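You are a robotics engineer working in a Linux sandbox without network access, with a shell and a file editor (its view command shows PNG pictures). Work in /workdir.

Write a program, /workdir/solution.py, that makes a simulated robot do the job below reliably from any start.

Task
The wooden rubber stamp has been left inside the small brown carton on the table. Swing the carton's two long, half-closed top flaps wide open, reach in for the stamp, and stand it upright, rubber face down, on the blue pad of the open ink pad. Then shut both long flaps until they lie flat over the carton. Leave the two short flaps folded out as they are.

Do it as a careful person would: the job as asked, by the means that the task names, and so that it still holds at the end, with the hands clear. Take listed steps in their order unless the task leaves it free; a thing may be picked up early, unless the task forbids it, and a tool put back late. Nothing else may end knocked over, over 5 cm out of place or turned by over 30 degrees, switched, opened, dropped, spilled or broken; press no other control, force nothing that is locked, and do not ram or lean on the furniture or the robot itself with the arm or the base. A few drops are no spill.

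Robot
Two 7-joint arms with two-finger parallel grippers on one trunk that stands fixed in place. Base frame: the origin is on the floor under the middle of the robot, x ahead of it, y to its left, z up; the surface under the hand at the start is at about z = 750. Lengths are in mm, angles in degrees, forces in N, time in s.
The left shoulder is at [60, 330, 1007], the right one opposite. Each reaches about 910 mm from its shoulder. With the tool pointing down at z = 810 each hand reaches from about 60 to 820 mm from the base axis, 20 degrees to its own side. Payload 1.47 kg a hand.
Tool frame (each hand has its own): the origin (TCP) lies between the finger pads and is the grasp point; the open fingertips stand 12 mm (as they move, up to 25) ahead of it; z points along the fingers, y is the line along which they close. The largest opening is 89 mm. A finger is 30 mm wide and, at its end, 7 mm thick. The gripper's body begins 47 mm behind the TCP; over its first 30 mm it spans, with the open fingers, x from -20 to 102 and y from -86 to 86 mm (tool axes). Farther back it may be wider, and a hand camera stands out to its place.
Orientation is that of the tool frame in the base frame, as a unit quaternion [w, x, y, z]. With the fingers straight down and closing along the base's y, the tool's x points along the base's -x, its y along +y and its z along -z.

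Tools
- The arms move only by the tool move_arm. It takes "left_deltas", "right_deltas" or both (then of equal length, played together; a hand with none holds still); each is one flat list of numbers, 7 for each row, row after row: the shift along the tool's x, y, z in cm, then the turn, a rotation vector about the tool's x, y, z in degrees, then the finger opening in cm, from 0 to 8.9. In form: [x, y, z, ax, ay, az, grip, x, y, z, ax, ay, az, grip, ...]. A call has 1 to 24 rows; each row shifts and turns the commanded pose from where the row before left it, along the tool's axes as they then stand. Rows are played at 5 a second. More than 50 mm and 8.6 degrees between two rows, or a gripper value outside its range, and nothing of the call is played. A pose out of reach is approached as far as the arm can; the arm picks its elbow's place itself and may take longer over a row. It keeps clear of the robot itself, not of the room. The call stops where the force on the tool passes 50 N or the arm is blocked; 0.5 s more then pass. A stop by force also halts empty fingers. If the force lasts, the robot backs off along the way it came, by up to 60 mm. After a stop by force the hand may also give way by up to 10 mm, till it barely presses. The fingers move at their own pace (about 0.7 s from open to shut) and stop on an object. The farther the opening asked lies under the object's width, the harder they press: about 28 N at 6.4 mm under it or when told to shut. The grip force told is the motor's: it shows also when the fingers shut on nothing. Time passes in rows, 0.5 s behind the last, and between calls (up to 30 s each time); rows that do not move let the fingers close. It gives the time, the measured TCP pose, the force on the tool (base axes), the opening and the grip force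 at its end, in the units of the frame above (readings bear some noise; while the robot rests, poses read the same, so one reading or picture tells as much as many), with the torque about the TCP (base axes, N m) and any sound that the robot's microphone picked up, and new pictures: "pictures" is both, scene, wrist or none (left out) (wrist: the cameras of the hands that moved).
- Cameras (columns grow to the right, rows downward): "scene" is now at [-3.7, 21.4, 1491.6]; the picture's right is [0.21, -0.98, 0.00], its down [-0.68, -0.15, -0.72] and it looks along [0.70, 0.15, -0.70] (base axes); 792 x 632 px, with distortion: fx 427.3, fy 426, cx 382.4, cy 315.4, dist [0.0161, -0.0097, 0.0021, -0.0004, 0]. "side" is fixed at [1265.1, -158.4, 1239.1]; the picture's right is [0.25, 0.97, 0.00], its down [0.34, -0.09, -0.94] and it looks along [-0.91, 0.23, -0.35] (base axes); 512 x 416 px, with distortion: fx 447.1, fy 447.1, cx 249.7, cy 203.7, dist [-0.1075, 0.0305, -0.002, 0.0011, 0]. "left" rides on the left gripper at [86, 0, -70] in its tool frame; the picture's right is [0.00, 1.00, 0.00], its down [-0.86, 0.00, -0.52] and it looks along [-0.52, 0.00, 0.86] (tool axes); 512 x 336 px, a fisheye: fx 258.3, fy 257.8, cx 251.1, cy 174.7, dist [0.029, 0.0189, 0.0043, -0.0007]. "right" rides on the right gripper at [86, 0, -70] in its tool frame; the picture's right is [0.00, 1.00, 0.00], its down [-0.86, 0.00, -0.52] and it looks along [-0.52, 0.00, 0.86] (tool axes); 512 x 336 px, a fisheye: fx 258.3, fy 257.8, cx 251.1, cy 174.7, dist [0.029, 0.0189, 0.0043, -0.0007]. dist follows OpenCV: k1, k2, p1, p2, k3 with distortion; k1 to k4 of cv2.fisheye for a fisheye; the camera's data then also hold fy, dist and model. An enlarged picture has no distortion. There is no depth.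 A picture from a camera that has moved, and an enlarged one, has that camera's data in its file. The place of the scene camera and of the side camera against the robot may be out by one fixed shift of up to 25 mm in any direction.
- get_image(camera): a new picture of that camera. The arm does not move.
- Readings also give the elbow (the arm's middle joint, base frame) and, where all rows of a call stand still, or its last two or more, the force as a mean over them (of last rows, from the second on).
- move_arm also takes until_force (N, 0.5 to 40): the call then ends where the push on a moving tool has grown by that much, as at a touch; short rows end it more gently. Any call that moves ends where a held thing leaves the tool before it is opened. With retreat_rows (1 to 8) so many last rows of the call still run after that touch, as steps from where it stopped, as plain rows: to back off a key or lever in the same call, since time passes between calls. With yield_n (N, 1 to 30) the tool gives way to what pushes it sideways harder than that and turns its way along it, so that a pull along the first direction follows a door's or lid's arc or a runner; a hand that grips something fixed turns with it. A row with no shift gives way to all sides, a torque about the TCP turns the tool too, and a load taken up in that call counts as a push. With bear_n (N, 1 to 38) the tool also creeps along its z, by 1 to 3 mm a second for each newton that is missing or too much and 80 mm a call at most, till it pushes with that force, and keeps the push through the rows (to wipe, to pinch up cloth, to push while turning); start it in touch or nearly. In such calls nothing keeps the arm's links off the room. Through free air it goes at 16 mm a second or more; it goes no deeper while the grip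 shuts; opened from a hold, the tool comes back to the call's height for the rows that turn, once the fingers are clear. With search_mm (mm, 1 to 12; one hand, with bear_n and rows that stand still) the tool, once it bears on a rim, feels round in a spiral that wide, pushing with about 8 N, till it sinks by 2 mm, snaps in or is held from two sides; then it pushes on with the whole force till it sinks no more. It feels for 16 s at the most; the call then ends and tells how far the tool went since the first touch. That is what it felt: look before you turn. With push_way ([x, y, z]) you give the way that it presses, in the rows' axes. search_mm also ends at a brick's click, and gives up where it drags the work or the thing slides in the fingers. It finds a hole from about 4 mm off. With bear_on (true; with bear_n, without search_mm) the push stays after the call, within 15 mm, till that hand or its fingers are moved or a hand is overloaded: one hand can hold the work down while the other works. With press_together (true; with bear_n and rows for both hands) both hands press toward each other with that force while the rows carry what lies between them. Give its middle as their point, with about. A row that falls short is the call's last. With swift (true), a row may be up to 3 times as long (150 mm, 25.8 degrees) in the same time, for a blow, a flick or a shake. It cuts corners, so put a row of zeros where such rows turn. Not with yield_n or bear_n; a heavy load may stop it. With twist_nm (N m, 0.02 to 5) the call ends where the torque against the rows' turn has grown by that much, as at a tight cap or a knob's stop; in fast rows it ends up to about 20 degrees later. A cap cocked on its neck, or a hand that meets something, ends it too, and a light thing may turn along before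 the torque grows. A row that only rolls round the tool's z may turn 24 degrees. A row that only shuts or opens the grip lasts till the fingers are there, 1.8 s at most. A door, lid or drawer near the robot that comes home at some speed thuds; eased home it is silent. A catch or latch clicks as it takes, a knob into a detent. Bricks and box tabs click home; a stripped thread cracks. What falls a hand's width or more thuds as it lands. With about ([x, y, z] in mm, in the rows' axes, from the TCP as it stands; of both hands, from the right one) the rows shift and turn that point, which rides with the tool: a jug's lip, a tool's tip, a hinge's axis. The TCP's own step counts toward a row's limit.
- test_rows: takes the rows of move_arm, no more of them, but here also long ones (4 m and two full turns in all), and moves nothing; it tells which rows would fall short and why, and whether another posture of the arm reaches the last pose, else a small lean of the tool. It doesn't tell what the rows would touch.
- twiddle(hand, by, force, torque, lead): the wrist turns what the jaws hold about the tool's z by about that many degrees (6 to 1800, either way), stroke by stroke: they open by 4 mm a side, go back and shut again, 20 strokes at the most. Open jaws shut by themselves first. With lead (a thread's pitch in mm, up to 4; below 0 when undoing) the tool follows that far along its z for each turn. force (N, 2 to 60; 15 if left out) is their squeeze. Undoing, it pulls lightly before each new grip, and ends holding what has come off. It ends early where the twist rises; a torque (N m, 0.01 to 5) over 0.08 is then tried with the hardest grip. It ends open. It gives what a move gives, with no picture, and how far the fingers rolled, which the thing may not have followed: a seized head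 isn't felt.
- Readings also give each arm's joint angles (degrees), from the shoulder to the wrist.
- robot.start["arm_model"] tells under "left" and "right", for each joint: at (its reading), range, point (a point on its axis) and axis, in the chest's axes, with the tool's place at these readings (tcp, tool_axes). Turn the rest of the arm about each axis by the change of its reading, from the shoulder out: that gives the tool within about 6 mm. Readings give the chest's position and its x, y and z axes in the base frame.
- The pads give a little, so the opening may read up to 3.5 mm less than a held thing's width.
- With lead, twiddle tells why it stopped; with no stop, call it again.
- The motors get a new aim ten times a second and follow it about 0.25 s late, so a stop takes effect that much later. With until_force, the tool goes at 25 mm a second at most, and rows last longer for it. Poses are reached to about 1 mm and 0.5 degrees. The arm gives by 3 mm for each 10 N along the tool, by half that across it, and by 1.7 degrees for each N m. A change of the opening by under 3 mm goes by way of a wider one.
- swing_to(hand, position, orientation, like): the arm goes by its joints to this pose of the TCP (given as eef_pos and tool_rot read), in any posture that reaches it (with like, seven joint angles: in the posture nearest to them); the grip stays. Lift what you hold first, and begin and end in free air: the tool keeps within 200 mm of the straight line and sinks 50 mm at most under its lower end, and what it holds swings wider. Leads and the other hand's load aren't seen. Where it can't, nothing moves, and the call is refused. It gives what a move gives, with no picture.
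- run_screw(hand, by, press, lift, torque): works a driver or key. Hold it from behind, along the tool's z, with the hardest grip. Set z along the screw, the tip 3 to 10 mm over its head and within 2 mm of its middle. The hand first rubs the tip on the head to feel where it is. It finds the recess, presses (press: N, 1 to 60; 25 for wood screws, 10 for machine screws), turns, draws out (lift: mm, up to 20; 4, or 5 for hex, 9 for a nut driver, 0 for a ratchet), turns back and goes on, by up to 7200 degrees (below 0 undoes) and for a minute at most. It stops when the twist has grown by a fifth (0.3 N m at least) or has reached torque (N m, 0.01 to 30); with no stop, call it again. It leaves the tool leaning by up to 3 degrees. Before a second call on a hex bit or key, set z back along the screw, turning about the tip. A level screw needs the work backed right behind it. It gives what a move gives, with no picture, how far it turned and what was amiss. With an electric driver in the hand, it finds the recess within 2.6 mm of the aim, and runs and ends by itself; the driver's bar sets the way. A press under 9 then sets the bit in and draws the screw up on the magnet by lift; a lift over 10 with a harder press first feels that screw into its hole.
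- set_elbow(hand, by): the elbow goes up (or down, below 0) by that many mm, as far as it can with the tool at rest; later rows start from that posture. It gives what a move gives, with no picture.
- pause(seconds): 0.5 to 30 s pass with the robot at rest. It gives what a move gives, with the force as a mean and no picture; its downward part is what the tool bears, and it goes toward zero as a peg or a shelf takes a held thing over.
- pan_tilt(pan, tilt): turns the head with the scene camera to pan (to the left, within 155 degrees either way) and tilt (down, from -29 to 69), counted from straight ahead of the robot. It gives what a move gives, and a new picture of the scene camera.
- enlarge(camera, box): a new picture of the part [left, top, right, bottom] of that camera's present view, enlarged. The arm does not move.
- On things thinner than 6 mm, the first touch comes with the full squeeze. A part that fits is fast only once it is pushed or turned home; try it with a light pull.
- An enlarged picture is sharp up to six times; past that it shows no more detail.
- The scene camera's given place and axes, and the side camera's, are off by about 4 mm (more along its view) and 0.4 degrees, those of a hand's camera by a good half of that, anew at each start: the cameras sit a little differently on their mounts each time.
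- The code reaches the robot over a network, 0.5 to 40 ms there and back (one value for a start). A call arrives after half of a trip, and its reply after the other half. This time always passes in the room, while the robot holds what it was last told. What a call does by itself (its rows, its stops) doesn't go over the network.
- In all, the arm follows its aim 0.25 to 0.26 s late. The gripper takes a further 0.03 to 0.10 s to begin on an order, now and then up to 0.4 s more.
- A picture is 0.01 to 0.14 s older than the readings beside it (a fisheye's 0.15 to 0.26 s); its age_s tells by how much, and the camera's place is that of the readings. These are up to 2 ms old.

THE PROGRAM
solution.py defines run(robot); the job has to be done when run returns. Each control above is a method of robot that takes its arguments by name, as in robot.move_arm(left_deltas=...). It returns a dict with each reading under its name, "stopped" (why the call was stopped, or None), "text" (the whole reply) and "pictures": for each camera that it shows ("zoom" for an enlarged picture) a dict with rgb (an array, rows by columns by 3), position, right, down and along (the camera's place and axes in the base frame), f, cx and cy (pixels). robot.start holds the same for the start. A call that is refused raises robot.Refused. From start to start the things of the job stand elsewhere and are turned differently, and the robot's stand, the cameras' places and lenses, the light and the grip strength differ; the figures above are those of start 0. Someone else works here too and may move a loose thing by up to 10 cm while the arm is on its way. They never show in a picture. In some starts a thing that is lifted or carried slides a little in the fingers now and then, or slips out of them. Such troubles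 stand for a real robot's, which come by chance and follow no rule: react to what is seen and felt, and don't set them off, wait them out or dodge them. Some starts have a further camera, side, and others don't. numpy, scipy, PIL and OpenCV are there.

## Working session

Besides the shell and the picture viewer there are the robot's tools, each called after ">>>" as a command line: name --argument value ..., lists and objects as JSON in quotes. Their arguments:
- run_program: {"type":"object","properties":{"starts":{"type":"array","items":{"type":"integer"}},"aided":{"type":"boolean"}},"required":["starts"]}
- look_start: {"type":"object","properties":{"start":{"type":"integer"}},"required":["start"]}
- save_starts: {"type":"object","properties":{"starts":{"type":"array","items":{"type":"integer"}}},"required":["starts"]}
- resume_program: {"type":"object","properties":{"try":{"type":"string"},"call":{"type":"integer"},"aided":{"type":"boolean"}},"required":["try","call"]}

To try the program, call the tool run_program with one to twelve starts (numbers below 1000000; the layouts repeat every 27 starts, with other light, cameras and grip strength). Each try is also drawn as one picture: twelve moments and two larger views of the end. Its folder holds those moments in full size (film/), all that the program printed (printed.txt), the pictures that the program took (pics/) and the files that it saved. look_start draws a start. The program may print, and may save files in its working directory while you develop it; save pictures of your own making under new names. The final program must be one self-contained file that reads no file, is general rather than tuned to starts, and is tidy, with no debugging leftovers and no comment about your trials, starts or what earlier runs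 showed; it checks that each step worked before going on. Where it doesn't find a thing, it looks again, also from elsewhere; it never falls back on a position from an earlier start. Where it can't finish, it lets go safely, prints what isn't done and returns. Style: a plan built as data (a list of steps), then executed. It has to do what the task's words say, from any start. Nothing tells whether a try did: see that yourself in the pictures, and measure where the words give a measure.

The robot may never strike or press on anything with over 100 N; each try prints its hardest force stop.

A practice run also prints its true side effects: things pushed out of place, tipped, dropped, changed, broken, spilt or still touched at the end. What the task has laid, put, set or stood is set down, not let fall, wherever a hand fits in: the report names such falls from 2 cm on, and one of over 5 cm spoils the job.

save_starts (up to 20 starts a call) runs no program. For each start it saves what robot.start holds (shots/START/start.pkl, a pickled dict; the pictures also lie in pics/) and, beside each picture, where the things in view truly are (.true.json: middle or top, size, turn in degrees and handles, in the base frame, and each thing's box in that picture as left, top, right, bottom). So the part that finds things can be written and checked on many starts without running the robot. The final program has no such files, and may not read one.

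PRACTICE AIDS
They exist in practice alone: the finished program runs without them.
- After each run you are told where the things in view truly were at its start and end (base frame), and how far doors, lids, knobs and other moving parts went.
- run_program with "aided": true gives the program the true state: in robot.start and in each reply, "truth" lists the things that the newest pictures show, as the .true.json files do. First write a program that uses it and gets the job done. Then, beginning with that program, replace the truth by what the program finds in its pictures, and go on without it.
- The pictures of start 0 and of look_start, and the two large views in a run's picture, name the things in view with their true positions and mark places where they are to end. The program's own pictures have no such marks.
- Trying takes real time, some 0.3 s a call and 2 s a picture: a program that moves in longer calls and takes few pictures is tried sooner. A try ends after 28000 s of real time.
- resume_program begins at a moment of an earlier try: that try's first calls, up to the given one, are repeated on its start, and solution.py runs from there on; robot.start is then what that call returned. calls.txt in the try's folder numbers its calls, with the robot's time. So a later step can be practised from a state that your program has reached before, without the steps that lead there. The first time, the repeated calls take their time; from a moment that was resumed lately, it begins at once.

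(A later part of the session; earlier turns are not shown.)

```bash
cd /workdir; cat dev/src/3_planning.py dev/src/4_robot.py
```

```text
# ---------------------------------------------------------------------------------------------
# Planning: where the hand has room, and how to push a flap and hold the stamp

SHOULDER = np.array([60.0, 330.0, 1007.0])
WRIST_BEHIND, WRIST_ASIDE, LONGEST_REACH, SHORTEST_REACH = 247.0, 76.0, 632.0, 215.0
AMPLE, GRAZE = 25.0, 9.0
GRASP_OPENING = 48.0
UPRIGHT = 100.0


@dataclass(frozen=True)
class Room:
    """What the hand must keep off: modelled boxes, and the heights of all else on the table."""
    boxes: np.ndarray
    heights: HeightMap

    def clearance(self, tools, parts):
        """The free space, up to AMPLE, round the parts (boxes in tool axes) at each tool pose."""
        placed = tools[:, None] @ parts
        corners = carry(placed, CORNERS)
        free = (corners[..., 2] - self.heights.at(corners)).min((1, 2)).clip(None, AMPLE)
        low, high = corners.min(2), corners.max(2)
        for obstacle in self.boxes:
            bounds = carry(obstacle, CORNERS)
            near = ((low < bounds.max(0) + AMPLE) & (high > bounds.min(0) - AMPLE)).all(-1)
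            pose, part = np.nonzero(near & (free > 0)[:, None])
            others = np.broadcast_to(obstacle, (len(pose), 4, 4))
            np.minimum.at(free, pose, separation(placed[pose, part], others))
        return free


def crowding(clearance, least=3.0):
    """The cost of having only so much free space."""
    return np.where(clearance < least, np.inf, ((18 - clearance).clip(0) / 8) ** 2)


def strain(side, tools):
    """The cost to an arm of taking these tool poses; infinite where they are out of reach."""
    along = tools[..., :3, 2]
    arm = place_of(tools) - WRIST_BEHIND * along - SHOULDER * (1, side, 1)
    ahead = (arm * along).sum(-1)
    aside = np.linalg.norm(arm - ahead[..., None] * along, axis=-1) - WRIST_ASIDE
    reach = np.hypot(ahead, aside)
    askew = wrap(heading_of(tools[..., :3, 0] + along) - heading_of(arm))
    across = (-side * tools[..., 1, 3] - 60).clip(0)
    cost = (((reach - 570).clip(0) / 30) ** 2 + ((330 - reach).clip(0) / 70) ** 2
            + (askew / 75) ** 2 + (across / 110) ** 2)
    return np.where((reach > LONGEST_REACH) | (reach < SHORTEST_REACH), np.inf, cost)


def camera_at(eye, target, heading=0.0):
    """The pose of a camera that looks at the target, with the heading at its picture's top."""
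    along = unit(np.asarray(target, float) - eye)
    right = unit(np.cross(along, spin("z", heading)[:3, 0]))
    camera = shift(*eye)
    camera[:3, :3] = np.column_stack([right, np.cross(along, right), along])
    return camera


def plan_look(side, mount, points, room, parts, tool, shunned):
    """A pose near the tool's, away from shunned eyes, whose camera shows the points, or None."""
    target = points.mean(0)
    heading, lean, distance = grid(range(-150, 151, 30), (0, 12, 25, 40), (290, 350, 410)).T
    eyes = place_of(shift(*target) @ spin("z", heading) @ spin("y", -lean) @ shift(0, 0, distance))
    tools = np.array([camera_at(eye, target, h) for eye, h in zip(eyes, heading)]) @ np.linalg.inv(mount)
    hidden = np.array([1 - in_sight(eye, points, room.boxes).mean() for eye in eyes])
    turn = np.array([np.linalg.norm(difference(tool, other)[1]) for other in tools])
    cost = (strain(side, tools) + crowding(room.clearance(tools, parts), 18) + 12 * hidden
            + (lean / 30) ** 2 + (distance - 290) / 100 + (turn / 90) ** 2)
    for eye in shunned:
        cost += 8 * (np.linalg.norm(eyes - eye, axis=-1) < 90)
    return tools[cost.argmin()] if np.isfinite(cost.min()) else None


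@dataclass(frozen=True)
class Push:
    """A way to swing a flap with shut fingers: from hover, through entry, along the arc."""
    cost: float
    side: int
    hover: np.ndarray
    entry: np.ndarray
    arc: np.ndarray


def finger_points():
    """Points along the edges of the shut fingers, in the tool's axes."""
    edges = grid((-1, 1), (-1, 1), np.linspace(-1, 1, 30))
    return carry(hand_boxes(0)[:FINGER_BOXES], edges).reshape(-1, 3)


def touching(carton, flap, angle, turn, station, opening):
    """The tool pose, with the given turn, at which the fingers touch a flap near its free edge."""
    frame = carton.flap_frame(flap, angle)
    points = carry(turn, finger_points()) @ frame[:3, :3]
    overlap = np.interp(angle, (42, 90), (14.5, 20)) if opening else 24.0
    innermost = points[:, 1].max()
    depth = points[points[:, 1] > innermost - overlap, 2]
    local = (station * flap, overlap - FLAP_DEPTH - innermost,
             -depth.max() if opening else CARD - depth.min())
    return moved(turn, carry(frame, np.array([local]))[0])


def plan_push(carton, flap, goal, room, sides):
    """The best way for one of the hands to swing a flap, in a room without the long flaps.

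    These give way, so that a graze against them only adds to the cost.
    """
    start = carton.angle(flap)
    opening = goal > start
    if opening or start < UPRIGHT:
        stances = [(0, 35), (0, 25), (0, 15), (0, 45), (60 * flap, 55), (90 * flap, 55)]
        stations = (-10, -55)
    else:
        stances = [(-heading * flap, tilt) for tilt in (55, 62) for heading in (60, 45, 75, 90)]
        stations = (-15, -60, 30, 70)
    angles = np.linspace(start, goal, 2 + int(abs(goal - start) / 12))
    parts, pushes = hand_boxes(0), []
    other_flap = replace(room, boxes=carton.boxes[[FLAP_INDEX[-flap]]])
    for (rank, stance), (place, station) in product(enumerate(stances), enumerate(stations)):
        turn = tool_turn(carton.yaw + stance[0], stance[1])
        arc = np.array([touching(carton, flap, angle, turn, station, opening) for angle in angles])
        length, along = carton.frame[:3, 0], turn[:3, 2]
        across = unit(np.cross(length, along))
        outward = carton.flap_frame(flap, start)[:3, 2]
        if start < UPRIGHT and not opening:
            across = outward
        entry = moved(arc[0], 9 * across * np.sign(across @ outward) * (-1 if opening else 1))
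        hover = moved(entry, -70 * along)
        tools = np.concatenate([subdivide([hover, entry], 20, 90), arc[angles > 15]])
        flaps = carton.flap_frame(flap, angles) @ LONG_FLAP
        behind = (arc[:, None] @ parts[FINGER_BOXES:]).reshape(-1, 4, 4)
        off_flap = separation(behind, np.repeat(flaps, len(parts) - FINGER_BOXES, 0)).min()
        off_flaps = min(off_flap, other_flap.clearance(tools, parts).min())
        cost = (0.3 * rank + 0.3 * place + crowding(room.clearance(tools, parts).min())
                + crowding(off_flaps + GRAZE))
        pushes += [Push(cost + strain(side, tools).max() + (side != flap), side, hover, entry, arc)
                   for side in sides]
    best = min(pushes, key=lambda push: push.cost)
    if not np.isfinite(best.cost):
        raise Snag(f"no hand has room to swing the {HANDS[flap]} flap")
    return best


def knob_holds():
    """The ways to hold the knob, in the stamp's axes, that keep the hand off the block."""
    tilts = (*range(-130, -60, 10), *range(-60, 30, 15), *range(30, 131, 10))
    heading, skew, tilt = grid(range(0, 360, 10), (0, 15, -15), tilts).T
    holds = (shift(0, 0, KNOB_HEIGHT) @ spin("z", heading) @ spin("x", skew) @ tool_turn(0, tilt)
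             @ shift(0, 0, -6))
    parts = (holds[:, None] @ hand_boxes(2 * KNOB_RADIUS)).reshape(-1, 4, 4)
    off_block = separation(parts, np.broadcast_to(STAMP_BLOCK, parts.shape))
    return holds[off_block.reshape(len(holds), -1).min(1) > 1]


HOLDS = knob_holds()


def holds_on(stamp):
    """The tool poses of all holds on a resting stamp, raised where the pads would touch ground."""
    tools = stamp @ HOLDS
    ground = carry(stamp @ STAMP_BOXES[:2], CORNERS)[..., 2].min()
    pads = carry(tools[:, None] @ hand_boxes(2 * KNOB_RADIUS)[:2], CORNERS)
    lift = (ground + 3.5 - pads[..., 2].min((1, 2))).clip(0, 13)
    return moved(tools, lift[:, None] * UP)


def ways_out(tools):
    """For each tool pose two ways off a stamp, of three poses each: straight up, or back first."""
    back = -unit(tools[:, :3, 2] * (1, 1, 0))
    up = np.broadcast_to(UP, back.shape)
    offsets = np.array([[45 * up, 100 * up, 150 * up],
                        [50 * back + 15 * up, 105 * back + 18 * up, 110 * back + 90 * up]])
    return moved(tools[:, None, None], np.moveaxis(offsets, 2, 0))


def rate_holds(stamps, tools, room):
    """For tool poses at resting stamps: the costs, by hand, pose and way out."""
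    stamps, ways = np.broadcast_to(stamps, tools.shape), ways_out(tools)
    tilt = np.degrees(np.arccos((-tools[:, 2, 2]).clip(-1, 1)))
    camera_below = (-tools[:, 2, 0]).clip(0)
    awkward = ((tilt - 28) / 30) ** 2 + 3 * camera_below + (6 * tools[:, 2, 1]) ** 2
    costs = np.array([np.maximum(strain(side, tools)[:, None], strain(side, ways[:, :, -1]))
                      for side in HANDS]) + awkward[:, None] + (0, 1)
    worth = np.flatnonzero((tilt < 75) & np.isfinite(costs).any((0, 2)))
    parts = hand_boxes(GRASP_OPENING)
    free = np.zeros((len(tools), 2))
    free[worth] = room.clearance(tools[worth], parts)[:, None]
    for way, step in product(range(2), range(3)):
        worth = np.flatnonzero(free[:, way] > 0)
        passing = ways[worth, way, step]
        carried = moved(stamps[worth], place_of(passing) - place_of(tools[worth]))
        free[worth, way] = np.min([free[worth, way], room.clearance(passing, parts),
                                   room.clearance(carried, STAMP_BOXES) + 6], 0)
    return costs + crowding(free)


def hold_costs(stamp, room):
    """The costs of the holds on a resting stamp, by hand and hold."""
    return rate_holds(stamp, holds_on(stamp), room).min(2)


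def plan_drag(stamp, goal, room):
    """The hand, its pose with shut fingertips on the stamp's block, and a pull toward the goal."""
    faces = carry(stamp @ STAMP_BLOCK, np.concatenate([np.eye(3), -np.eye(3)]))
    way, axis = np.append(goal - middle_of(stamp)[:2], 0), stamp[:3, 2]
    # A block that is to go first is pressed behind its edge, so that it doesn't roll over.
    contact = faces[faces[:, 2].argmax()] + 12 * max(0, -unit(way) @ axis) * axis
    heading, skew, tilt = grid(range(0, 360, 15), range(-40, 41, 10), range(-20, 51, 10)).T
    turns = spin("z", heading) @ spin("x", skew) @ tool_turn(0, tilt)
    tips = carry(turns, grid((-15, 15), (-7, 7), [25]))
    lowest = np.average(tips, 1, np.exp(-tips[..., [2, 2, 2]]))
    touches, drags = moved(turns, contact - lowest), []
    way[:2] = goal - contact[:2]
    for length in (70, 45, 25):
        pull = unit(way) * min(length, np.linalg.norm(way))
        tools = moved(touches, np.array([[along * pull + height * UP]
                                         for along, height in grid((0, 1), range(0, 151, 50))]))
        free = np.min([room.clearance(stage, hand_boxes(0)) for stage in tools], 0)
        for side in HANDS:
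            costs = (strain(side, tools).max(0) + crowding(free) + (tilt ** 2 + skew ** 2) / 900
                     - length / 10)
            drags.append((costs.min(), side, touches[costs.argmin()], pull))
    cost, *drag = min(drags, key=itemgetter(0))
    if not np.isfinite(cost):
        raise Snag("no hand has room to get at the stamp")
    return drag


class Route:
    """The places to put the stamp next: on the pad, or on a free spot to take a new hold there."""
    REGRIP, SAG = 9.0, 4.0
    ASKEW = np.array([0, 10, -10, 18, -18] * 2)

    def __init__(self, pad, spots, room):
        self.room, self.spots = room, spots
        self.stands = pad @ spin("z", self.ASKEW + np.repeat([0, 180], 5))
        self.blemishes = (self.ASKEW / 10) ** 2

    @cached_property
    def finishing(self):
        """The costs of standing the stamp on the pad, by hand and hold."""
        return np.min([hold_costs(stand, self.room) + blemish
                       for stand, blemish in zip(self.stands, self.blemishes)], 0)

    @cached_property
    def detours(self):
        """The poses on free spots, the cost from each on, and the cost from each hold on."""
        centred = [moved(pose, -middle_of(pose) * (1, 1, 0)) for pose in POSTURES.values()]
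        rests = np.array([shift(*spot, TABLE) @ spin("z", yaw) @ pose
                          for spot, yaw, pose in product(self.spots, range(0, 360, 45), centred)])
        costs, from_hold = np.array([hold_costs(rest, self.room) for rest in rests]), self.finishing
        for _ in range(3):
            from_rest = self.REGRIP + (costs + from_hold).min((1, 2))
            from_hold = np.minimum(from_hold, (costs + from_rest[:, None, None]).min(0))
        return rests, from_rest, from_hold

    def take(self, stamp):
        """The hand, the tool pose and the way out with which to pick the stamp up, or None."""
        tools = holds_on(stamp)
        picking = rate_holds(stamp, tools, self.room)
        costs = picking + self.finishing[..., None]
        if self.spots and costs.min() > picking.min() + self.REGRIP:
            costs = picking + self.detours[2][..., None]
        if not np.isfinite(costs).any():
            return None
        hand, hold, way = np.unravel_index(costs.argmin(), costs.shape)
        return list(HANDS)[hand], tools[hold], ways_out(tools)[hold, way]

    def put(self, side, held):
        """The stamp's pose and the way in, for a stamp that is held so in the tool's axes."""
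        def best_of(stamps, onward):
            aloft = moved(stamps, self.SAG * UP)
            tools = aloft @ np.linalg.inv(held)
            costs = rate_holds(aloft, tools, self.room)[list(HANDS).index(side)] + onward[:, None]
            place, way = np.unravel_index(costs.argmin(), costs.shape)
            return costs.min(), stamps[place], ways_out(tools)[place, way]

        options = [best_of(self.stands, self.blemishes)]
        if self.spots and options[0][0] > self.REGRIP:
            options.append(best_of(*self.detours[:2]))
        cost, stamp, way = min(options, key=itemgetter(0))
        if not np.isfinite(cost):
            raise Snag("there is no room to put the stamp down as it is held")
        return stamp, way

# ---------------------------------------------------------------------------------------------
# The robot

MOST_ROWS = 24
EASY_JOINTS = (20, -40, -8, 138, -7, 50)
EASY_WRIST = np.array([370.0, 300.0, 1320.0])
LOOKING_DOWN = 31.0
LOWEST_ELBOW = 1150.0


def easy_pose(side, tool):
    """The tool so turned, with the wrist high in front of its shoulder."""
    return moved(tool, EASY_WRIST * (1, side, 1) + WRIST_BEHIND * tool[:3, 2] - place_of(tool))


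class Arms:
    """Moves the hands to poses in the base frame and keeps their latest readings."""

    def __init__(self, robot):
        self.robot, self.readings = robot, robot.start
        self.openings = {side: WIDEST for side in HANDS}

    def pose(self, side):
        w, x, y, z = self.readings[f"{HANDS[side]}_tool_rot"]
        pose = shift(*self.readings[f"{HANDS[side]}_eef_pos"])
        pose[:3, :3] = Rotation.from_quat([x, y, z, w]).as_matrix()
        return pose

    def width(self, side):
        return self.readings[f"{HANDS[side]}_gripper_width"]

    def boxes(self):
        """Both hands as they stand."""
        return np.concatenate([self.pose(side) @ hand_boxes(self.width(side)) for side in HANDS])

    def _rows(self, side, poses):
        rows = []
        for a, b in zip(poses, poses[1:]):
            offset, turn = difference(a, b)
            rows += [*offset @ a[:3, :3] / 10, *turn, self.openings[side] / 10]
        return {f"{HANDS[side]}_deltas": [float(value) for value in rows]}

    def reaches(self, side, path):
        """Whether the arm can follow the path from its present posture."""
        picks = np.unique(np.linspace(0, len(path) - 1, MOST_ROWS).round().astype(int))
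        rows = self._rows(side, [self.pose(side), *np.array(path)[picks]])
        return "short" not in self.robot.test_rows(**rows)["text"]

    def follow(self, paths, stride=40.0, **options):
        """Moves each hand along its path, in step. Returns why they stopped early, or None."""
        paths = {side: subdivide([self.pose(side), *path, path[-1]], stride, min(7.0, stride / 2))
                 for side, path in paths.items()}
        shares = np.linspace(0, 1, max(map(len, paths.values())))
        for first in range(0, len(shares), MOST_ROWS):
            rows, ends = {}, {}
            for side, path in paths.items():
                part = path[(shares[first:first + MOST_ROWS] * (len(path) - 1)).round().astype(int)]
                rows.update(self._rows(side, [self.pose(side), *part]))
                ends[side] = part[-1]
            self.readings = self.robot.move_arm(**rows, pictures="none", **options)
            trouble = self.readings["stopped"]
            if not trouble and any(differ(end, self.pose(side), 8, 3) for side, end in ends.items()):
                trouble = "the hand fell short of its aim"
            if trouble:
                return trouble
        return None

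    def move(self, paths, stride=40.0, **options):
        trouble = self.follow(paths, stride, **options)
        if trouble:
            raise Snag(trouble)

    @contextmanager
    def reaching_in(self, side, way):
        """Takes the hand in along a way out, and back out from wherever it has got to."""
        def depth(poses):
            return np.linalg.norm(place_of(poses) - place_of(way[-1]), axis=-1)

        try:
            self.move({side: way[-2::-1]}, 20, until_force=5)
            yield
        finally:
            self.follow({side: way[depth(way) <= depth(self.pose(side))]}, 22)

    def bear_down(self, side, tool):
        """Lowers the hand to about this pose, until it or what it holds bears lightly."""
        self.move({side: [moved(tool, 20 * UP)]}, 15, until_force=3)
        if not self.follow({side: [moved(tool, -13 * UP)]}, 3, until_force=2.5):
            raise Snag("there was nothing to bear on")

    def grip(self, side, opening):
        """Opens or shuts the fingers where the hand stands."""
        if opening != self.openings[side]:
            self.openings[side] = opening
            self.follow({side: [self.pose(side)]})

    def twisted(self, side):
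        """Whether the arm has wound itself far from its easy posture."""
        joints = self.readings[f"{HANDS[side]}_joint angles"]
        return abs(joints[2]) > 60 or abs(joints[4]) > 90 or joints[5] < 0 or abs(joints[6]) > 120

    def raise_elbow(self, side):
        """Keeps the forearm off tall things when the elbow has swung out and down."""
        if self.readings[f"{HANDS[side]}_elbow"][2] < LOWEST_ELBOW:
            self.readings = self.robot.set_elbow(hand=HANDS[side], by=130)

    def swing(self, side, tool, roll=0.0):
        """Goes by the joints to a pose high over the table, in the easiest posture for it."""
        x, y, z, w = Rotation.from_matrix(tool[:3, :3]).as_quat().tolist()
        self.readings = self.robot.swing_to(hand=HANDS[side], position=place_of(tool).tolist(),
                                            orientation=[w, x, y, z], like=[*EASY_JOINTS, roll])
        if self.readings["stopped"]:
            raise Snag(self.readings["stopped"])

    def _crossing(self, side, target, room, parts):
        """The lowest path to the target that rises, passes over all in its way, and sinks."""
        start = self.pose(side)
        for level in np.arange(min(start[2, 3], target[2, 3]), RIM + 320, 15):
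            ends = [moved(pose, max(0, level - pose[2, 3]) * UP) for pose in (start, target)]
            if room.clearance(subdivide(ends, 15, 8), parts).min() >= 18:
                return [*ends, target]
        raise Snag("there is no free way for the hand")

    def travel(self, side, target, room, load=NO_BOXES, then=()):
        """Goes through free air to the target, in a posture that can also do the path 'then'."""
        parts = np.concatenate([hand_boxes(self.width(side)), load])
        for roll in (0.0, 140.0, -140.0, None):
            path = self._crossing(side, target, room, parts)
            if self.reaches(side, [*path, *then]):
                self.move({side: path})
                return self.raise_elbow(side)
            if roll is None:
                raise Snag(f"the {HANDS[side]} arm can't reach there")
            self.follow({side: self._crossing(side, easy_pose(side, self.pose(side)), room, parts)})
            if self.pose(side)[2, 3] < RIM + 160:
                raise Snag(f"the {HANDS[side]} arm can't rise to change its posture")
            self.swing(side, easy_pose(side, target), roll)


class Cameras:
    """Takes pictures, and works out where a hand must be for its camera to see a place."""

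    def __init__(self, robot, arms):
        self.robot, self.arms = robot, arms
        self.first = {name: View(picture, arms.boxes())
                      for name, picture in robot.start["pictures"].items()}
        self.mounts = {side: np.linalg.inv(arms.pose(side)) @ self.first[name].pose
                       for side, name in HANDS.items()}

    def from_hands(self, sides=tuple(HANDS)):
        return [View(self.robot.get_image(camera=name)["pictures"][name], self.arms.boxes())
                for name in map(HANDS.get, sides)]

    def from_head(self, pan, tilt):
        return View(self.robot.pan_tilt(pan=pan, tilt=tilt)["pictures"]["scene"], self.arms.boxes())

    def close_up(self, side, points):
        """An enlarged picture of the part of a hand camera's view that holds the points."""
        lens = self.first[HANDS[side]]
        here = self.arms.pose(side) @ self.mounts[side]
        pixels = lens.project(carry(lens.pose @ np.linalg.inv(here), points.reshape(-1, 3)))
        low = pixels.min(0).clip(0, lens.size - 60)
        high = pixels.max(0).clip(low + 60, lens.size)
        reply = self.robot.enlarge(camera=HANDS[side], box=[int(v) for v in (*low, *high)])
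        return View(reply["pictures"]["zoom"], self.arms.boxes())
```

```bash
cd /workdir; cat dev/src/5_steps.py
```

```text
# ---------------------------------------------------------------------------------------------
# What is known of the things, and how more is found out

WATCH_HEIGHT = 1200.0
LOOKOUTS = ((540, 300), (600, 160), (600, 480), (420, 160))


def has_moved(before, after, length, angle):
    """Whether two poses of a thing that looks the same turned by 180 degrees differ by that much."""
    return all(differ(before, after @ spin("z", turn), length, angle) for turn in (0, 180))


class Job:
    """The places of carton, ink pad and stamp as last seen, and the means to see them anew."""

    def __init__(self, robot):
        self.arms = Arms(robot)
        self.cameras = Cameras(robot, self.arms)
        self.heights = HeightMap()
        self.overviews = list(self.cameras.first.values())
        self.carton = self.pad = self.stamp = None
        self.holder = self.held = self.last_place = None

    def room(self, side=None, flaps=True, stamp=True):
        """What a hand must keep off, with or without the long flaps and the resting stamp."""
        boxes = [NO_BOXES]
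        if self.carton:
            boxes.append(self.carton.boxes if flaps else self.carton.frame @ CARTON_BODY)
        if self.pad is not None:
            boxes.append([self.pad @ PAD_CASE])
        if stamp and self.stamp is not None:
            boxes.append(self.stamp @ STAMP_BOXES)
        if side:
            boxes.append(self.arms.pose(-side) @ hand_boxes(self.arms.width(-side)))
        return Room(np.concatenate(boxes), self.heights)

    def route(self):
        return Route(self.pad, self.heights.free_spots(self.carton, self.pad), self.room(stamp=False))

    def stamp_inside(self):
        return within(self.carton.frame, middle_of(self.stamp)[None], CARTON_HALF).all()

    def load(self, side):
        return self.held @ STAMP_BOXES if side == self.holder else NO_BOXES

    def aim_camera(self, side, eye, target):
        """Takes an empty hand, with its fingers open, to where its camera has this view."""
        tool = camera_at(np.array(eye, float), target) @ np.linalg.inv(self.cameras.mounts[side])
        if differ(self.arms.pose(side), tool, 25, 10):
            self.arms.travel(side, tool, self.room(side), self.load(side))
        if side != self.holder:
            self.arms.grip(side, WIDEST)
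            if self.arms.twisted(side):
                self.arms.swing(side, tool)

    def watch(self, side, beyond=-np.inf):
        """Parks a hand high on its own side of the carton, at least so far out, facing it."""
        x = min(self.carton.x - 40, 590)
        y = side * min(max(side * self.carton.y + 175, beyond), 600)
        self.aim_camera(side, (x, y, WATCH_HEIGHT), (x, y - side * 60, RIM))

    def go(self, side, tool, then=(), alone=True):
        """Takes a hand through free air to a pose, once the other hand has made way."""
        farthest = max(-side * (pose @ shift(0, 0, back))[1, 3]
                       for pose in (tool, *then) for back in (0, -WRIST_BEHIND))
        _, y, z = place_of(self.arms.pose(-side))
        if alone and (-side * y < farthest + 190 or z < RIM + 150):
            self.watch(-side, farthest + 290)
        self.arms.travel(side, tool, self.room(side), self.load(side), then)

    def close_ups(self, middle, half, margin):
        """Yields enlarged pictures of a patch and a margin round it, from two places in turn."""
        side = self.holder or (LEFT if middle[1] > self.pad_divide() else RIGHT)
        points = middle + lattice(*np.outer(half, (-1, 1)), 15).reshape(-1, 3)
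        around = middle + CORNERS * (half[0] + margin, half[1] + margin, 30)
        shunned = []
        for _ in range(2):
            parts = np.concatenate([hand_boxes(WIDEST), self.load(side)])
            tool = plan_look(side, self.cameras.mounts[side], points, self.room(stamp=False),
                             parts, self.arms.pose(side), shunned)
            if tool is None:
                return
            self.go(side, tool)
            if side != self.holder:
                self.arms.grip(side, WIDEST)
            view = self.cameras.close_up(side, around).past(self.arms.pose(side) @ self.load(side))
            shunned.append(view.eye)
            yield view

    def pad_divide(self):
        """The y that parts the hands' fields; the hand on the pad's side gets the carton too."""
        if self.pad is None:
            return 0.0
        return self.carton.y + (-1 if self.pad[1, 3] > self.carton.y else 1) * CARTON_WIDTH / 2

    def sweep(self):
        """Yields new wide pictures of the table, from one pair of lookouts after another."""
        for x, y in LOOKOUTS:
            for side in HANDS:
                self.aim_camera(side, (x, side * y, WATCH_HEIGHT), (x, side * y, TABLE))
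            yield self.cameras.from_hands()
        yield [self.cameras.from_head(pan, 48) for pan in (-25, 25)]

    def see_carton(self, flaps=tuple(HANDS)):
        """Measures the carton from both sides, and searches the table if it isn't there."""
        sweep = self.sweep()
        while True:
            if self.carton:
                for side in HANDS:
                    self.watch(side)
                views = self.cameras.from_hands()
                carton = fit_carton(views, self.carton, flaps)
                if carton:
                    self.carton = carton
                    self.overviews += views
                    return
            views = next(sweep, None)
            if views is None:
                raise Snag("the carton isn't seen")
            self.carton = spot_carton(views, self.carton or HALF_SHUT, 400) or self.carton

    def check_carton(self):
        """Makes sure, from where the hands are, that the carton still stands where it did."""
        before = self.carton
        self.carton = fit_carton(self.cameras.from_hands(), before, ()) or before
        if has_moved(before.frame, self.carton.frame, 7, 3):
            raise Snag("the carton has moved")

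    def pad_in(self, view, pad):
        """The pad as a view shows it at about that pose, past carton and stamp, or None."""
        stamp = NO_BOXES if self.stamp is None else self.stamp @ STAMP_BOXES
        return fit_pad(view.past(np.concatenate([self.carton.boxes, stamp])), pad)

    def pad_stayed(self, view):
        pad = self.pad_in(view, self.pad)
        return pad is not None and not has_moved(self.pad, pad, 7, 8)

    def see_pad(self):
        """Measures the pad from close by: where it was, else wherever something like it shows."""
        def leads():
            yield self.pad
            for views in chain([self.overviews] if self.pad is None else [], self.sweep()):
                yield spot_pad([view.past(self.carton.boxes) for view in views], WORK_AREA)

        for lead in (lead for lead in leads() if lead is not None):
            for view in self.close_ups(place_of(lead), (40, 40), 120):
                pad = self.pad_in(view, lead)
                if pad is None or has_moved(lead, pad, 7, 8):
                    pad = spot_pad([view.past(self.carton.boxes)], square_round(lead[:2, 3], 130))
                    pad = None if pad is None else self.pad_in(view, pad)
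                if pad is not None:
                    self.pad = pad
                    return
        raise Snag("the ink pad isn't seen")

    def stamp_in(self, view, near, reach):
        """The likeness and the pose of the resting stamp as a view shows it."""
        grounds = [(self.pad, PAD_HALF + 5), (shift(0, 0, TABLE), np.array([np.inf, np.inf])),
                   *self.carton.grounds]
        return find_stamp(view, near, reach, grounds, self.carton.boxes)

    def see_stamp(self):
        """Measures the stamp from close by: where it was, in or on the carton, else on the table."""
        def leads():
            if self.last_place is not None:
                yield self.last_place, 100
            for ground, _ in self.carton.grounds:
                yield place_of(ground) + 26 * UP, 125
            visited = []
            for view in chain.from_iterable(self.sweep()):
                for blob in spot_blobs(view.past(self.carton.boxes), "brown", WORK_AREA,
                                       TABLE + 20, 45):
                    if all(np.linalg.norm(blob - other) > 45 for other in visited):
                        visited.append(blob)
                        yield blob, 70

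        self.stamp, found = None, []
        sightings = ((*self.stamp_in(view, lead, reach), view) for lead, reach in leads()
                     for view in self.close_ups(lead, (reach / 2, 30), reach / 2 + 20))
        for likeness, stamp, view in (sighting for sighting in sightings if sighting[0] > LIKELY):
            likeness += sum(score for score, other, earlier in found
                            if differ(earlier.pose, view.pose, 60, 30)
                            and not has_moved(other, stamp, 8, 15))
            found.append((likeness, stamp, view))
            if likeness > CERTAIN:
                break
        if not found:
            self.see_carton()
            raise Snag("the stamp isn't seen")
        _, self.stamp, view = max(found, key=itemgetter(0))
        self.last_place = middle_of(self.stamp)
        return view


# ---------------------------------------------------------------------------------------------
# The steps

WIDE_OPEN, OPEN_ENOUGH, FOLDED_IN, FLAT_ENOUGH = 167.0, 155.0, 72.0, 6.0
HALF_SHUT = Carton(600.0, 0.0, 0.0, 45.0, 45.0)


def survey(job):
    """Brings the arms into their working posture and finds the carton, the pad and the rest."""
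    for side in HANDS:
        job.arms.swing(side, easy_pose(side, tool_turn(0, LOOKING_DOWN)))
    job.overviews += job.cameras.from_hands()
    job.carton = spot_carton(job.overviews, HALF_SHUT, 400)
    job.see_carton()
    job.see_pad()
    job.overviews += job.cameras.from_hands([LEFT if job.pad[1, 3] > job.carton.y else RIGHT])
    by_hand = [view for view in job.overviews if view.picture.get("model") == "fisheye"]
    job.heights.carve(by_hand, job.carton, job.pad)


def swing_flaps(job, flaps, goal):
    """Pushes long flaps to the goal angle with shut fingers, one hand to a flap, all at once."""
    arms, pushes = job.arms, {}
    for flap in flaps:
        sides = HANDS if len(flaps) == 1 else [flap]
        push = plan_push(job.carton, flap, goal, job.room(flaps=False), sides)
        pushes[push.side] = push
    for side, push in pushes.items():
        arms.grip(side, 0)
        job.go(side, push.hover, then=[push.entry, *push.arc], alone=len(pushes) == 1)
    job.check_carton()
    try:
        arms.move({side: [push.entry] for side, push in pushes.items()}, 15, until_force=4)
        if goal > 0:
            arms.follow({side: push.arc for side, push in pushes.items()}, 10, until_force=3)
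        else:
            arms.move({push.side: push.arc[:-1]}, 10, until_force=3)
            arms.follow({push.side: [push.arc[-1], moved(push.arc[-1], -7 * UP)]}, 2, until_force=3.5)
        for flap in flaps:
            job.carton = job.carton.with_angle(flap, goal)
    finally:
        arms.follow({side: [arms.pose(side) @ shift(0, 0, -70)] for side in pushes}, 25)


def flaps_between(job, least, most):
    """The long flaps that stand within these angles, the wider open one first."""
    flaps = sorted(HANDS, key=job.carton.angle, reverse=True)
    return [flap for flap in flaps if least <= job.carton.angle(flap) <= most]


def open_flap(job):
    swing_flaps(job, flaps_between(job, 0, OPEN_ENOUGH)[:1], WIDE_OPEN)


def shut_flap(job):
    """Folds open flaps in together, lest the empty carton tip; else presses one flap down."""
    folded_out = flaps_between(job, UPRIGHT, FLAP_LIMIT)
    if folded_out:
        swing_flaps(job, folded_out, FOLDED_IN)
    else:
        swing_flaps(job, flaps_between(job, FLAT_ENOUGH, UPRIGHT)[-1:], 0.0)


def has_slipped(job):
    """Whether the held stamp has left the fingers; if so, notes where to look for it."""
    side = job.holder
    if job.arms.width(side) > NECK_RADIUS:
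        return False
    job.holder, job.last_place = None, np.append(job.arms.pose(side)[:2, 3], TABLE + 20)
    return True


def drag_stamp(job):
    """Presses lightly on the stamp's block and slides it toward a place with more room."""
    arms, middle = job.arms, middle_of(job.stamp)
    if job.stamp_inside():
        goals = carry(job.carton.frame, grid((-20, 20), [0], [0]))[:, :2]
        goal = max(goals, key=lambda goal: np.linalg.norm(goal - middle[:2]))
    else:
        goals = job.heights.free_spots(job.carton, job.pad) or [job.pad[:2, 3]]
        goal = min(goals, key=lambda goal: np.linalg.norm(goal - middle[:2]))
    side, touch, pull = plan_drag(job.stamp, goal, job.room(stamp=False))
    arms.grip(side, 0)
    job.go(side, moved(touch, 150 * UP), then=[touch, moved(touch, pull)])
    try:
        arms.bear_down(side, touch)
        for pose in subdivide([arms.pose(side), moved(arms.pose(side), pull)], 15, 1):
            arms.move({side: [pose]}, 4, bear_n=3, push_way=(-pose[2, :3]).tolist())
    finally:
        arms.follow({side: [moved(arms.pose(side), 150 * UP)]}, 25)


def make_room(job):
    """Swings the flaps out of the way, wide open or else up and in; failing that, drags the stamp."""
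    if job.stamp_inside():
        flaps, goal = flaps_between(job, 0, OPEN_ENOUGH)[:1], WIDE_OPEN
    else:
        flaps, goal = flaps_between(job, UPRIGHT, FLAP_LIMIT), FOLDED_IN
    if flaps and knob_of(job.stamp)[2] < RIM:
        swing_flaps(job, flaps, goal)
    else:
        drag_stamp(job)
    job.see_carton()


def pick_stamp(job, side, tool, way):
    """Takes the stamp by its knob, and makes sure on the way down that it is still there."""
    def look_again():
        view = job.cameras.close_up(side, middle_of(job.stamp) + 50 * CORNERS)
        stamp = track_stamp(view, job.stamp, job.carton.boxes)
        if stamp is not None:
            return stamp
        if in_sight(view.eye, carry(job.stamp @ STAMP_BOXES[[0, 2]], 0.6 * CORNERS),
                    job.carton.boxes).all():
            raise Snag("the stamp has moved")
        return job.stamp

    arms = job.arms
    job.go(side, way[-1], then=[*way[::-1], tool])
    arms.grip(side, GRASP_OPENING)
    if job.stamp_inside():
        job.check_carton()
    look_again()
    with arms.reaching_in(side, way):
        stamp = look_again()
        approach = moved(np.array([way[0], tool]), knob_of(stamp) - knob_of(job.stamp))
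        arms.move({side: approach}, 10, until_force=4)
        arms.grip(side, 0)
        if abs(arms.width(side) - 2 * KNOB_RADIUS) > 6:
            arms.grip(side, GRASP_OPENING)
            raise Snag("the fingers missed the knob")
        job.holder, job.held, job.stamp = side, np.linalg.inv(arms.pose(side)) @ stamp, None


def check_grip(job):
    if has_slipped(job):
        raise Snag("the stamp has slipped out")


def check_aim(job, stamp):
    """Measures how the stamp sits in the fingers, and that the pad it is meant for has stayed."""
    check_grip(job)
    side, before = job.holder, job.held
    tool = job.arms.pose(side)
    view = job.cameras.close_up(side, carry(tool @ before, CORNERS * (65, 65, 40) + 20 * UP))
    seen = fit_held_stamp([view], tool @ before, tool)
    if seen is not None:
        job.held = np.linalg.inv(tool) @ seen
    if has_moved(before, job.held, 12, 10):
        raise Snag("the stamp has slid in the fingers")
    if (within(job.pad, place_of(stamp)[None], PAD_HALF).all()
            and not job.pad_stayed(view.past(tool @ job.load(side)))):
        raise Snag("the ink pad has moved")


def set_down(job, stamp, way):
    """Lowers the held stamp into this pose until it bears, lets go and draws the hand back."""
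    arms, side = job.arms, job.holder
    job.go(side, way[-1], then=[*way[::-1], stamp @ np.linalg.inv(job.held)])
    with arms.reaching_in(side, way):
        check_aim(job, stamp)
        arms.bear_down(side, stamp @ np.linalg.inv(job.held))
        check_grip(job)
        arms.grip(side, GRASP_OPENING + 4)
        job.holder, job.stamp, job.last_place = None, stamp, middle_of(stamp)


def move_stamp(job):
    """Takes the stamp to the pad, or to a free spot if it needs a new hold for that."""
    route = job.route()
    if not job.holder:
        grasp = route.take(job.stamp)
        if grasp is None:
            return make_room(job)
        pick_stamp(job, *grasp)
    check_grip(job)
    set_down(job, *route.put(job.holder, job.held))


def look_at_stamp(job):
    if job.holder and not has_slipped(job):
        job.see_pad()
        return
    view = job.see_stamp()
    if not job.stamp_inside() and not job.pad_stayed(view):
        job.see_pad()


def stamp_stands(job):
    """Whether the stamp stands upright with all of its rubber face on the blue pad."""
    return (job.stamp is not None and job.stamp[2, 2] > 0.98
            and within(job.pad, carry(job.stamp @ STAMP_FACE, CORNERS), PAD_HALF - 4).all())


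def let_go(job):
    """Lowers the held stamp until it bears, on a free spot if there is one, and leaves it there."""
    arms, side = job.arms, job.holder
    for spot in job.heights.free_spots(job.carton, job.pad):
        with suppress(Snag):
            aside = spot - middle_of(arms.pose(side) @ job.held)[:2]
            job.go(side, moved(arms.pose(side), (*aside, 0)))
            break
    above = arms.pose(side)
    arms.follow({side: [moved(above, (TABLE - above[2, 3]) * UP)]}, 10, until_force=3)
    arms.grip(side, GRASP_OPENING)
    job.holder = None
    arms.move({side: [above]}, 20)


def hands_clear(job):
    return all(job.arms.pose(side)[2, 3] > RIM + 150 for side in HANDS)


def raise_hands(job):
    for side in HANDS:
        hand = job.arms.pose(side)
        job.arms.move({side: [moved(hand, max(0, RIM + 170 - hand[2, 3]) * UP)]})


@dataclass(frozen=True)
class Step:
    """A goal: look, and while the goal isn't met, act and look again."""
    goal: str
    met: Callable
    act: Callable
    look: Callable = None
    attempts: int = 8


PLAN = [
    Step("find the carton and the ink pad", lambda job: job.heights.bare.any(), survey),
    Step("swing both long flaps wide open", lambda job: not flaps_between(job, 0, OPEN_ENOUGH),
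         open_flap, Job.see_carton),
    Step("stand the stamp on the ink pad", stamp_stands, move_stamp, look_at_stamp, attempts=14),
    Step("shut both long flaps", lambda job: not flaps_between(job, FLAT_ENOUGH, FLAP_LIMIT),
         shut_flap, Job.see_carton),
    Step("leave the stamp standing on the ink pad", stamp_stands, move_stamp, look_at_stamp),
]
WIND_UP = [
    Step("let go of the stamp", lambda job: not job.holder, let_go),
    Step("take the hands clear", hands_clear, raise_hands),
]


def carry_out(step, job, setbacks):
    """Works at a step until its goal is met, and tells whether it is."""
    for attempt in range(step.attempts + 1):
        try:
            if step.look:
                step.look(job)
            if step.met(job):
                return True
            if attempt < step.attempts:
                step.act(job)
        except setbacks as setback:
            print(f"{step.goal}: {setback}")
    return False


def run(robot):
    succeeds = partial(carry_out, job=Job(robot), setbacks=(Snag, robot.Refused))
    undone = list(dropwhile(succeeds, PLAN))
    undone += [step for step in WIND_UP if not succeeds(step)]
    print(f"Not done: {'; '.join(step.goal for step in undone)}." if undone else "Done.")
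```

```bash
cd /workdir/dev; cat aid.py inject.py t_show.py ed.py lg.sh; ls; ls ../runs | tail -30
```

```text
# ---- development aid (never part of the final program)
import pickle, time, traceback
np.set_printoptions(precision=1, suppress=True, linewidth=250)
_LOG = open('log.txt', 'w'); _EV = []; _T = {}; _S = {'n': 0, 'clock': 0, 'moves': []}
def _say(*a): print(*a, file=_LOG, flush=True)
def _note(d):
    for t in d.get('truth') or []:
        _T[t['name'] + ('T' if 'top' in t else '')] = dict(t, n=_S['n'])
    if 'clock' in d: _S['clock'] = d['clock']
    if 'left_eef_pos' in d: _S['last'] = d
def _tcarton():
    if 'small carton back flap' not in _T or 'small carton front flap' not in _T: return None
    b, f = _T['small carton back flap'], _T['small carton front flap']
    k = b if b['n'] >= f['n'] else f; s = 1 if k is b else -1
    ax = np.array(k['axis']); yaw = wrap(heading_of(ax), 180)
    c = np.array(k['pivot']) - s * 90 * spin('z', yaw)[:3, 1]
    return Carton(c[0], c[1], yaw, b['now'], f['now'])
def _tpad():
    if 'ink padT' not in _T: return None
    return shift(*_T['ink padT']['top']) @ spin('z', _T['ink padT']['yaw'])
def _tstamp():
    t = _T.get('rubber stamp')
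    if not t: return None
    k = np.array(t['handles'][0]); z = unit(k - np.array(t['centre']))
    if t.get('tilt', 0) < 1: z = UP
    x = spin('z', t['yaw'])[:3, 0]; x = unit(x - (x @ z) * z)
    p = shift(*(k - KNOB_HEIGHT * z)); p[:3, :3] = np.column_stack([x, np.cross(z, x), z]); return p
def _desc(t):
    a = t[:3, 2]; return '%s h%d t%d' % (t[:3, 3].round().astype(int), heading_of(t[:3, 0] + a), np.degrees(np.arccos(-a[2].clip(-1, 1))))
class _Proxy:
    def __init__(s, r): s._r = r; s.start = r.start; s.Refused = r.Refused; _note(r.start)
    def __getattr__(s, name):
        def call(**kw):
            before = {k: v for k, v in _T.items()}
            try: d = getattr(s._r, name)(**kw)
            except s._r.Refused as e: _say('  REFUSED', name, e); raise
            _S['n'] += 1; _note(d)
            if name == 'test_rows':
                if 'short' in d['text']: _say('  test:', d['text'][:200])
            elif 'left_eef_pos' in d:
                h = kw.get('hand') or ('left' if 'left_deltas' in kw else 'right')
                w, x, y, z = d[h + '_tool_rot']; p = shift(*d[h + '_eef_pos']); p[:3, :3] = Rotation.from_quat([x, y, z, w]).as_matrix()
                extra = ''
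                st = _T.get('rubber stamp')
                if st and st['n'] == _S['n'] and np.linalg.norm(np.array(st['handles'][0]) - p[:3, 3]) < 30:
                    l = np.linalg.inv(p) @ _tstamp(); extra = ' knob%s ax%s tilt %s' % (knob_of(l), (l[:3, 2] * 100).round(), st.get('tilt'))
                snd = [l for l in d['text'].splitlines() if 'sound' in l or 'heard' in l]
                _say(' ', _S['n'], '%.0fs' % d['clock'], name[:5], h[0], _desc(p), 'w%.1f' % d[h + '_gripper_width'], 'F%.1f' % np.linalg.norm(d[h + '_ft_force']),
                     'J', np.round(d[h + '_joint angles']).astype(int), 'e%d' % d[h + '_elbow'][2], (d['stopped'] or '')[:90] + extra, *snd)
            for k in ('rubber stamp', 'ink padT', 'small carton back flap'):
                key = {'rubber stamp': 'centre', 'ink padT': 'top'}.get(k, 'pivot')
                if k in before and np.linalg.norm(np.subtract(before[k][key], _T[k][key])) > 4 and not (k == 'rubber stamp' and _S.get('job') and _S['job'].holder):
                    _say('  MOVED', k, before[k][key], _T[k][key], _T[k].get('yaw'), _T[k].get('tilt'), 'since', before[k]['n'])
            return d
        return call
def _plain(a):
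    if isinstance(a, View):
        pic = dict(a.picture); pic['rgb'] = cv2.imencode('.png', pic['rgb'])[1]
        return {'view': pic, 'fg': a.foreground}
    if isinstance(a, Carton): return {'carton': a.values}
    if isinstance(a, (list, tuple)): return [_plain(x) for x in a]
    return a
def _perr(r, t):
    if r is None or t is None: return 'None' if r is None else 'no truth'
    o = min((difference(t, r @ spin('z', a)) for a in (0, 180)), key=lambda e: np.linalg.norm(e[1]))
    return '%s %s' % o
def _wrap(name, truth):
    real = globals()[name]
    def f(*a):
        t0 = time.process_time(); r = r0 = real(*a); t = truth(); dt = time.process_time() - t0
        q = ''
        if name == 'find_stamp': q, r = 'q%.2f' % r0[0], r0[1]
        _EV.append({'fn': name, 'n': _S['n'], 'args': _plain(a), 'result': _plain(r), 'truth': _plain(t), 'raw': dict(_T)})
        if name == 'fit_carton': err = (r and t and r.values - t.values, t and t.values) if t else r and r.values
        else: err = _perr(r, t) if t is not None else (None if r is None else _desc(r))
        _say(' ', name, len(_EV) - 1, 'err', err, q, '%.1fs' % dt)
        return r0
    globals()[name] = f
_wrap('fit_carton', _tcarton); _wrap('fit_pad', _tpad); _wrap('find_stamp', _tstamp); _wrap('track_stamp', _tstamp); _wrap('fit_held_stamp', _tstamp)
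_print = print
def print(*a, **k):
    if 'file' in k: return _print(*a, **k)
    _say('>>', *a); _print(*a)
_carry_out, _run = carry_out, run
def carry_out(step, job, **a):
    _S['job'] = job; _say('==', step.goal); return _carry_out(step, job, **a)
def run(robot):
    try: _run(_Proxy(robot))
    except Exception:
        _say(traceback.format_exc()); _print(traceback.format_exc()[-600:])
    finally:
        job = _S.get('job')
        pickle.dump({'ev': _EV, 'tops': job and job.heights.tops, 'bare': job and job.heights.bare}, open('ev.pkl', 'wb'))
        c = _tcarton(); _say('END', _S['clock'], c and c.values, _T.get('rubber stamp'), _T.get('ink padT'), 'cpu %.0f' % time.process_time())
# ---- fault injection (dev only): FAULTS maps a start number to a list of faults
import os, re
_START = int(re.findall(r'start(\d+)', os.getcwd())[-1]) if re.search(r'start\d+', os.getcwd()) else None
_F = {}
_init = Job.__init__
def _job_init(self, robot):
    _init(self, robot)
    key = int(round(sum(robot.start['left_eef_pos']) * 10 + sum(robot.start['right_eef_pos']) * 10))
    _F.update(FAULTS.get(_START) or FAULTS.get(key) or {}); _say('FAULTS', _START, key, _F)
Job.__init__ = _job_init
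_travel = Arms.travel
def _drop(self, side, turn):
    if turn: self.follow({side: [self.pose(side) @ spin('y', turn)]})
    self.grip(side, 60); self.grip(side, 0); _say('INJECT drop at', _desc(self.pose(side)))
    raise Snag('injected drop')
def travel(self, side, target, room, load=NO_BOXES, then=()):
    if len(load) and _F.get('drop'):
        share, turn = _F['drop'].pop(0)
        path = self._crossing(side, target, room, np.concatenate([hand_boxes(31), load]))
        poses = subdivide(path[:2], 10, 4)
        self.follow({side: [path[0], poses[int(share * (len(poses) - 1))]]})
        _drop(self, side, turn)
    return _travel(self, side, target, room, load, then)
Arms.travel = travel
_survey, _pick, _swing = survey, pick_stamp, swing_flaps
_take = Route.take
def take(self, stamp):
    if _F.get('refuse') and stamp[2, 2] < 0.9:
        _F['refuse'] -= 1; _say('INJECT refuse'); return None
    return _take(self, stamp)
Route.take = take
_drag = plan_drag
def plan_drag(stamp, goal, room):
    r = _drag(stamp, goal, room); _say('  drag', r[0], _desc(r[1]), r[2]); return r
def pick_stamp(job, side, tool, way):
    if _F.get('stamp'):
        d = _F.pop('stamp'); job.stamp = moved(job.stamp, d); tool = moved(tool, d); way = moved(way, d); job.last_place = middle_of(job.stamp); _say('INJECT stamp')
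    if _F.get('pad'):
        dx, dy, a = _F.pop('pad'); job.pad = moved(job.pad, (dx, dy, 0)) @ spin('z', a); _say('INJECT pad')
    _pick(job, side, tool, way)
def swing_flaps(job, flaps, goal):
    if _F.get('carton') and _F['carton'][0] == goal:
        _, dx, dy, a = _F.pop('carton'); c = job.carton; job.carton = replace(c, x=c.x + dx, y=c.y + dy, yaw=c.yaw + a); _say('INJECT carton')
    _swing(job, flaps, goal)
from replay import *
ims=[]
for tag in sys.argv[1:]:
    e=event(tag); a=rich(e['args']); v=a[0]
    items=[(StampModel(e['result']),np.zeros(6),(0,0,255),a[-1])] if e['result'] is not None else []
    im=draw(v,items,tag,gain=1.3); p=v.project(knob_of(e['truth'])); cv2.drawMarker(im,tuple(int(x) for x in p),(0,255,0),0,6)
    print(tag,v.size,'%.2f px/mm'%v.scale_at(knob_of(e['truth'])),'dist %d'%np.linalg.norm(v.eye-knob_of(e['truth'])))
    ims.append(cv2.resize(im,(480,int(480*im.shape[0]/im.shape[1])),interpolation=cv2.INTER_AREA))
cv2.imwrite('/workdir/dev/t.png',tile(ims,4))
def edit(p,pairs):
    p='/workdir/dev/src/'+p if '/' not in p else p
    s=open(p).read()
    for a,b in pairs:
        if isinstance(a,tuple):
            i=s.index(a[0]); j=s.index(a[1],i) if a[1] else len(s)
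            s=s[:i]+b+s[j:]
        else:
            assert s.count(a)==1,(s.count(a),a)
            s=s.replace(a,b)
    open(p,'w').write(s)
# lg.sh run from to
awk -v a=$2 -v b=$3 '{ if ($1 ~ /^[0-9]+$/) n=$1+0; if (n>=a && n<=b) print }' /workdir/runs/$1/log.txt | sed -E 's/ +/ /g; s/move_ //; s/stopped in row [0-9]+ \((left|right) hand\): /STOP /; s/the force on the tool changed.*/force/; s/array//g' | cut -c1-${4:-150}
aid.py
build.py
cand0.pkl
cand1.pkl
col.py
digest.py
e1.py
e2.py
e3.py
e4.py
e5.py
ed.py
explib.py
geo.py
inject.py
kin.py
lg.sh
lib.py
m0.png
m1.png
m2.png
mkset.py
mont.py
rep.py
replay.py
set.pkl
src
summ.py
t.png
t2.png
t_c.py
t_cand.py
t_dbg.py
t_dim.py
t_drag.py
t_ev.py
t_ev2.py
t_feas.py
t_feas2.py
t_find.py
t_fit.py
t_held.py
t_lie.py
t_lie2.py
t_map.py
t_neg.py
t_one.py
t_pad.py
t_padmove.py
t_plan.py
t_prof.py
t_push.py
t_rad.py
t_scan.py
t_scan2.py
t_show.py
t_start.py
t_track.py
t_var.py
tile.py
014_start345678
014_start420420
014_start52011
014_start700009
014_start700035
014_start90014
014_start9020
014_start999999
015_start90014
016_start0
016_start1
016_start2
016_start4
016_start5
017_start0
017_start1
017_start2
017_start3
017_start4
017_start9
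018_start0
018_start1
018_start3
018_start9
019_start9
020_start0
020_start2
020_start4
020_start5
020_start9
```

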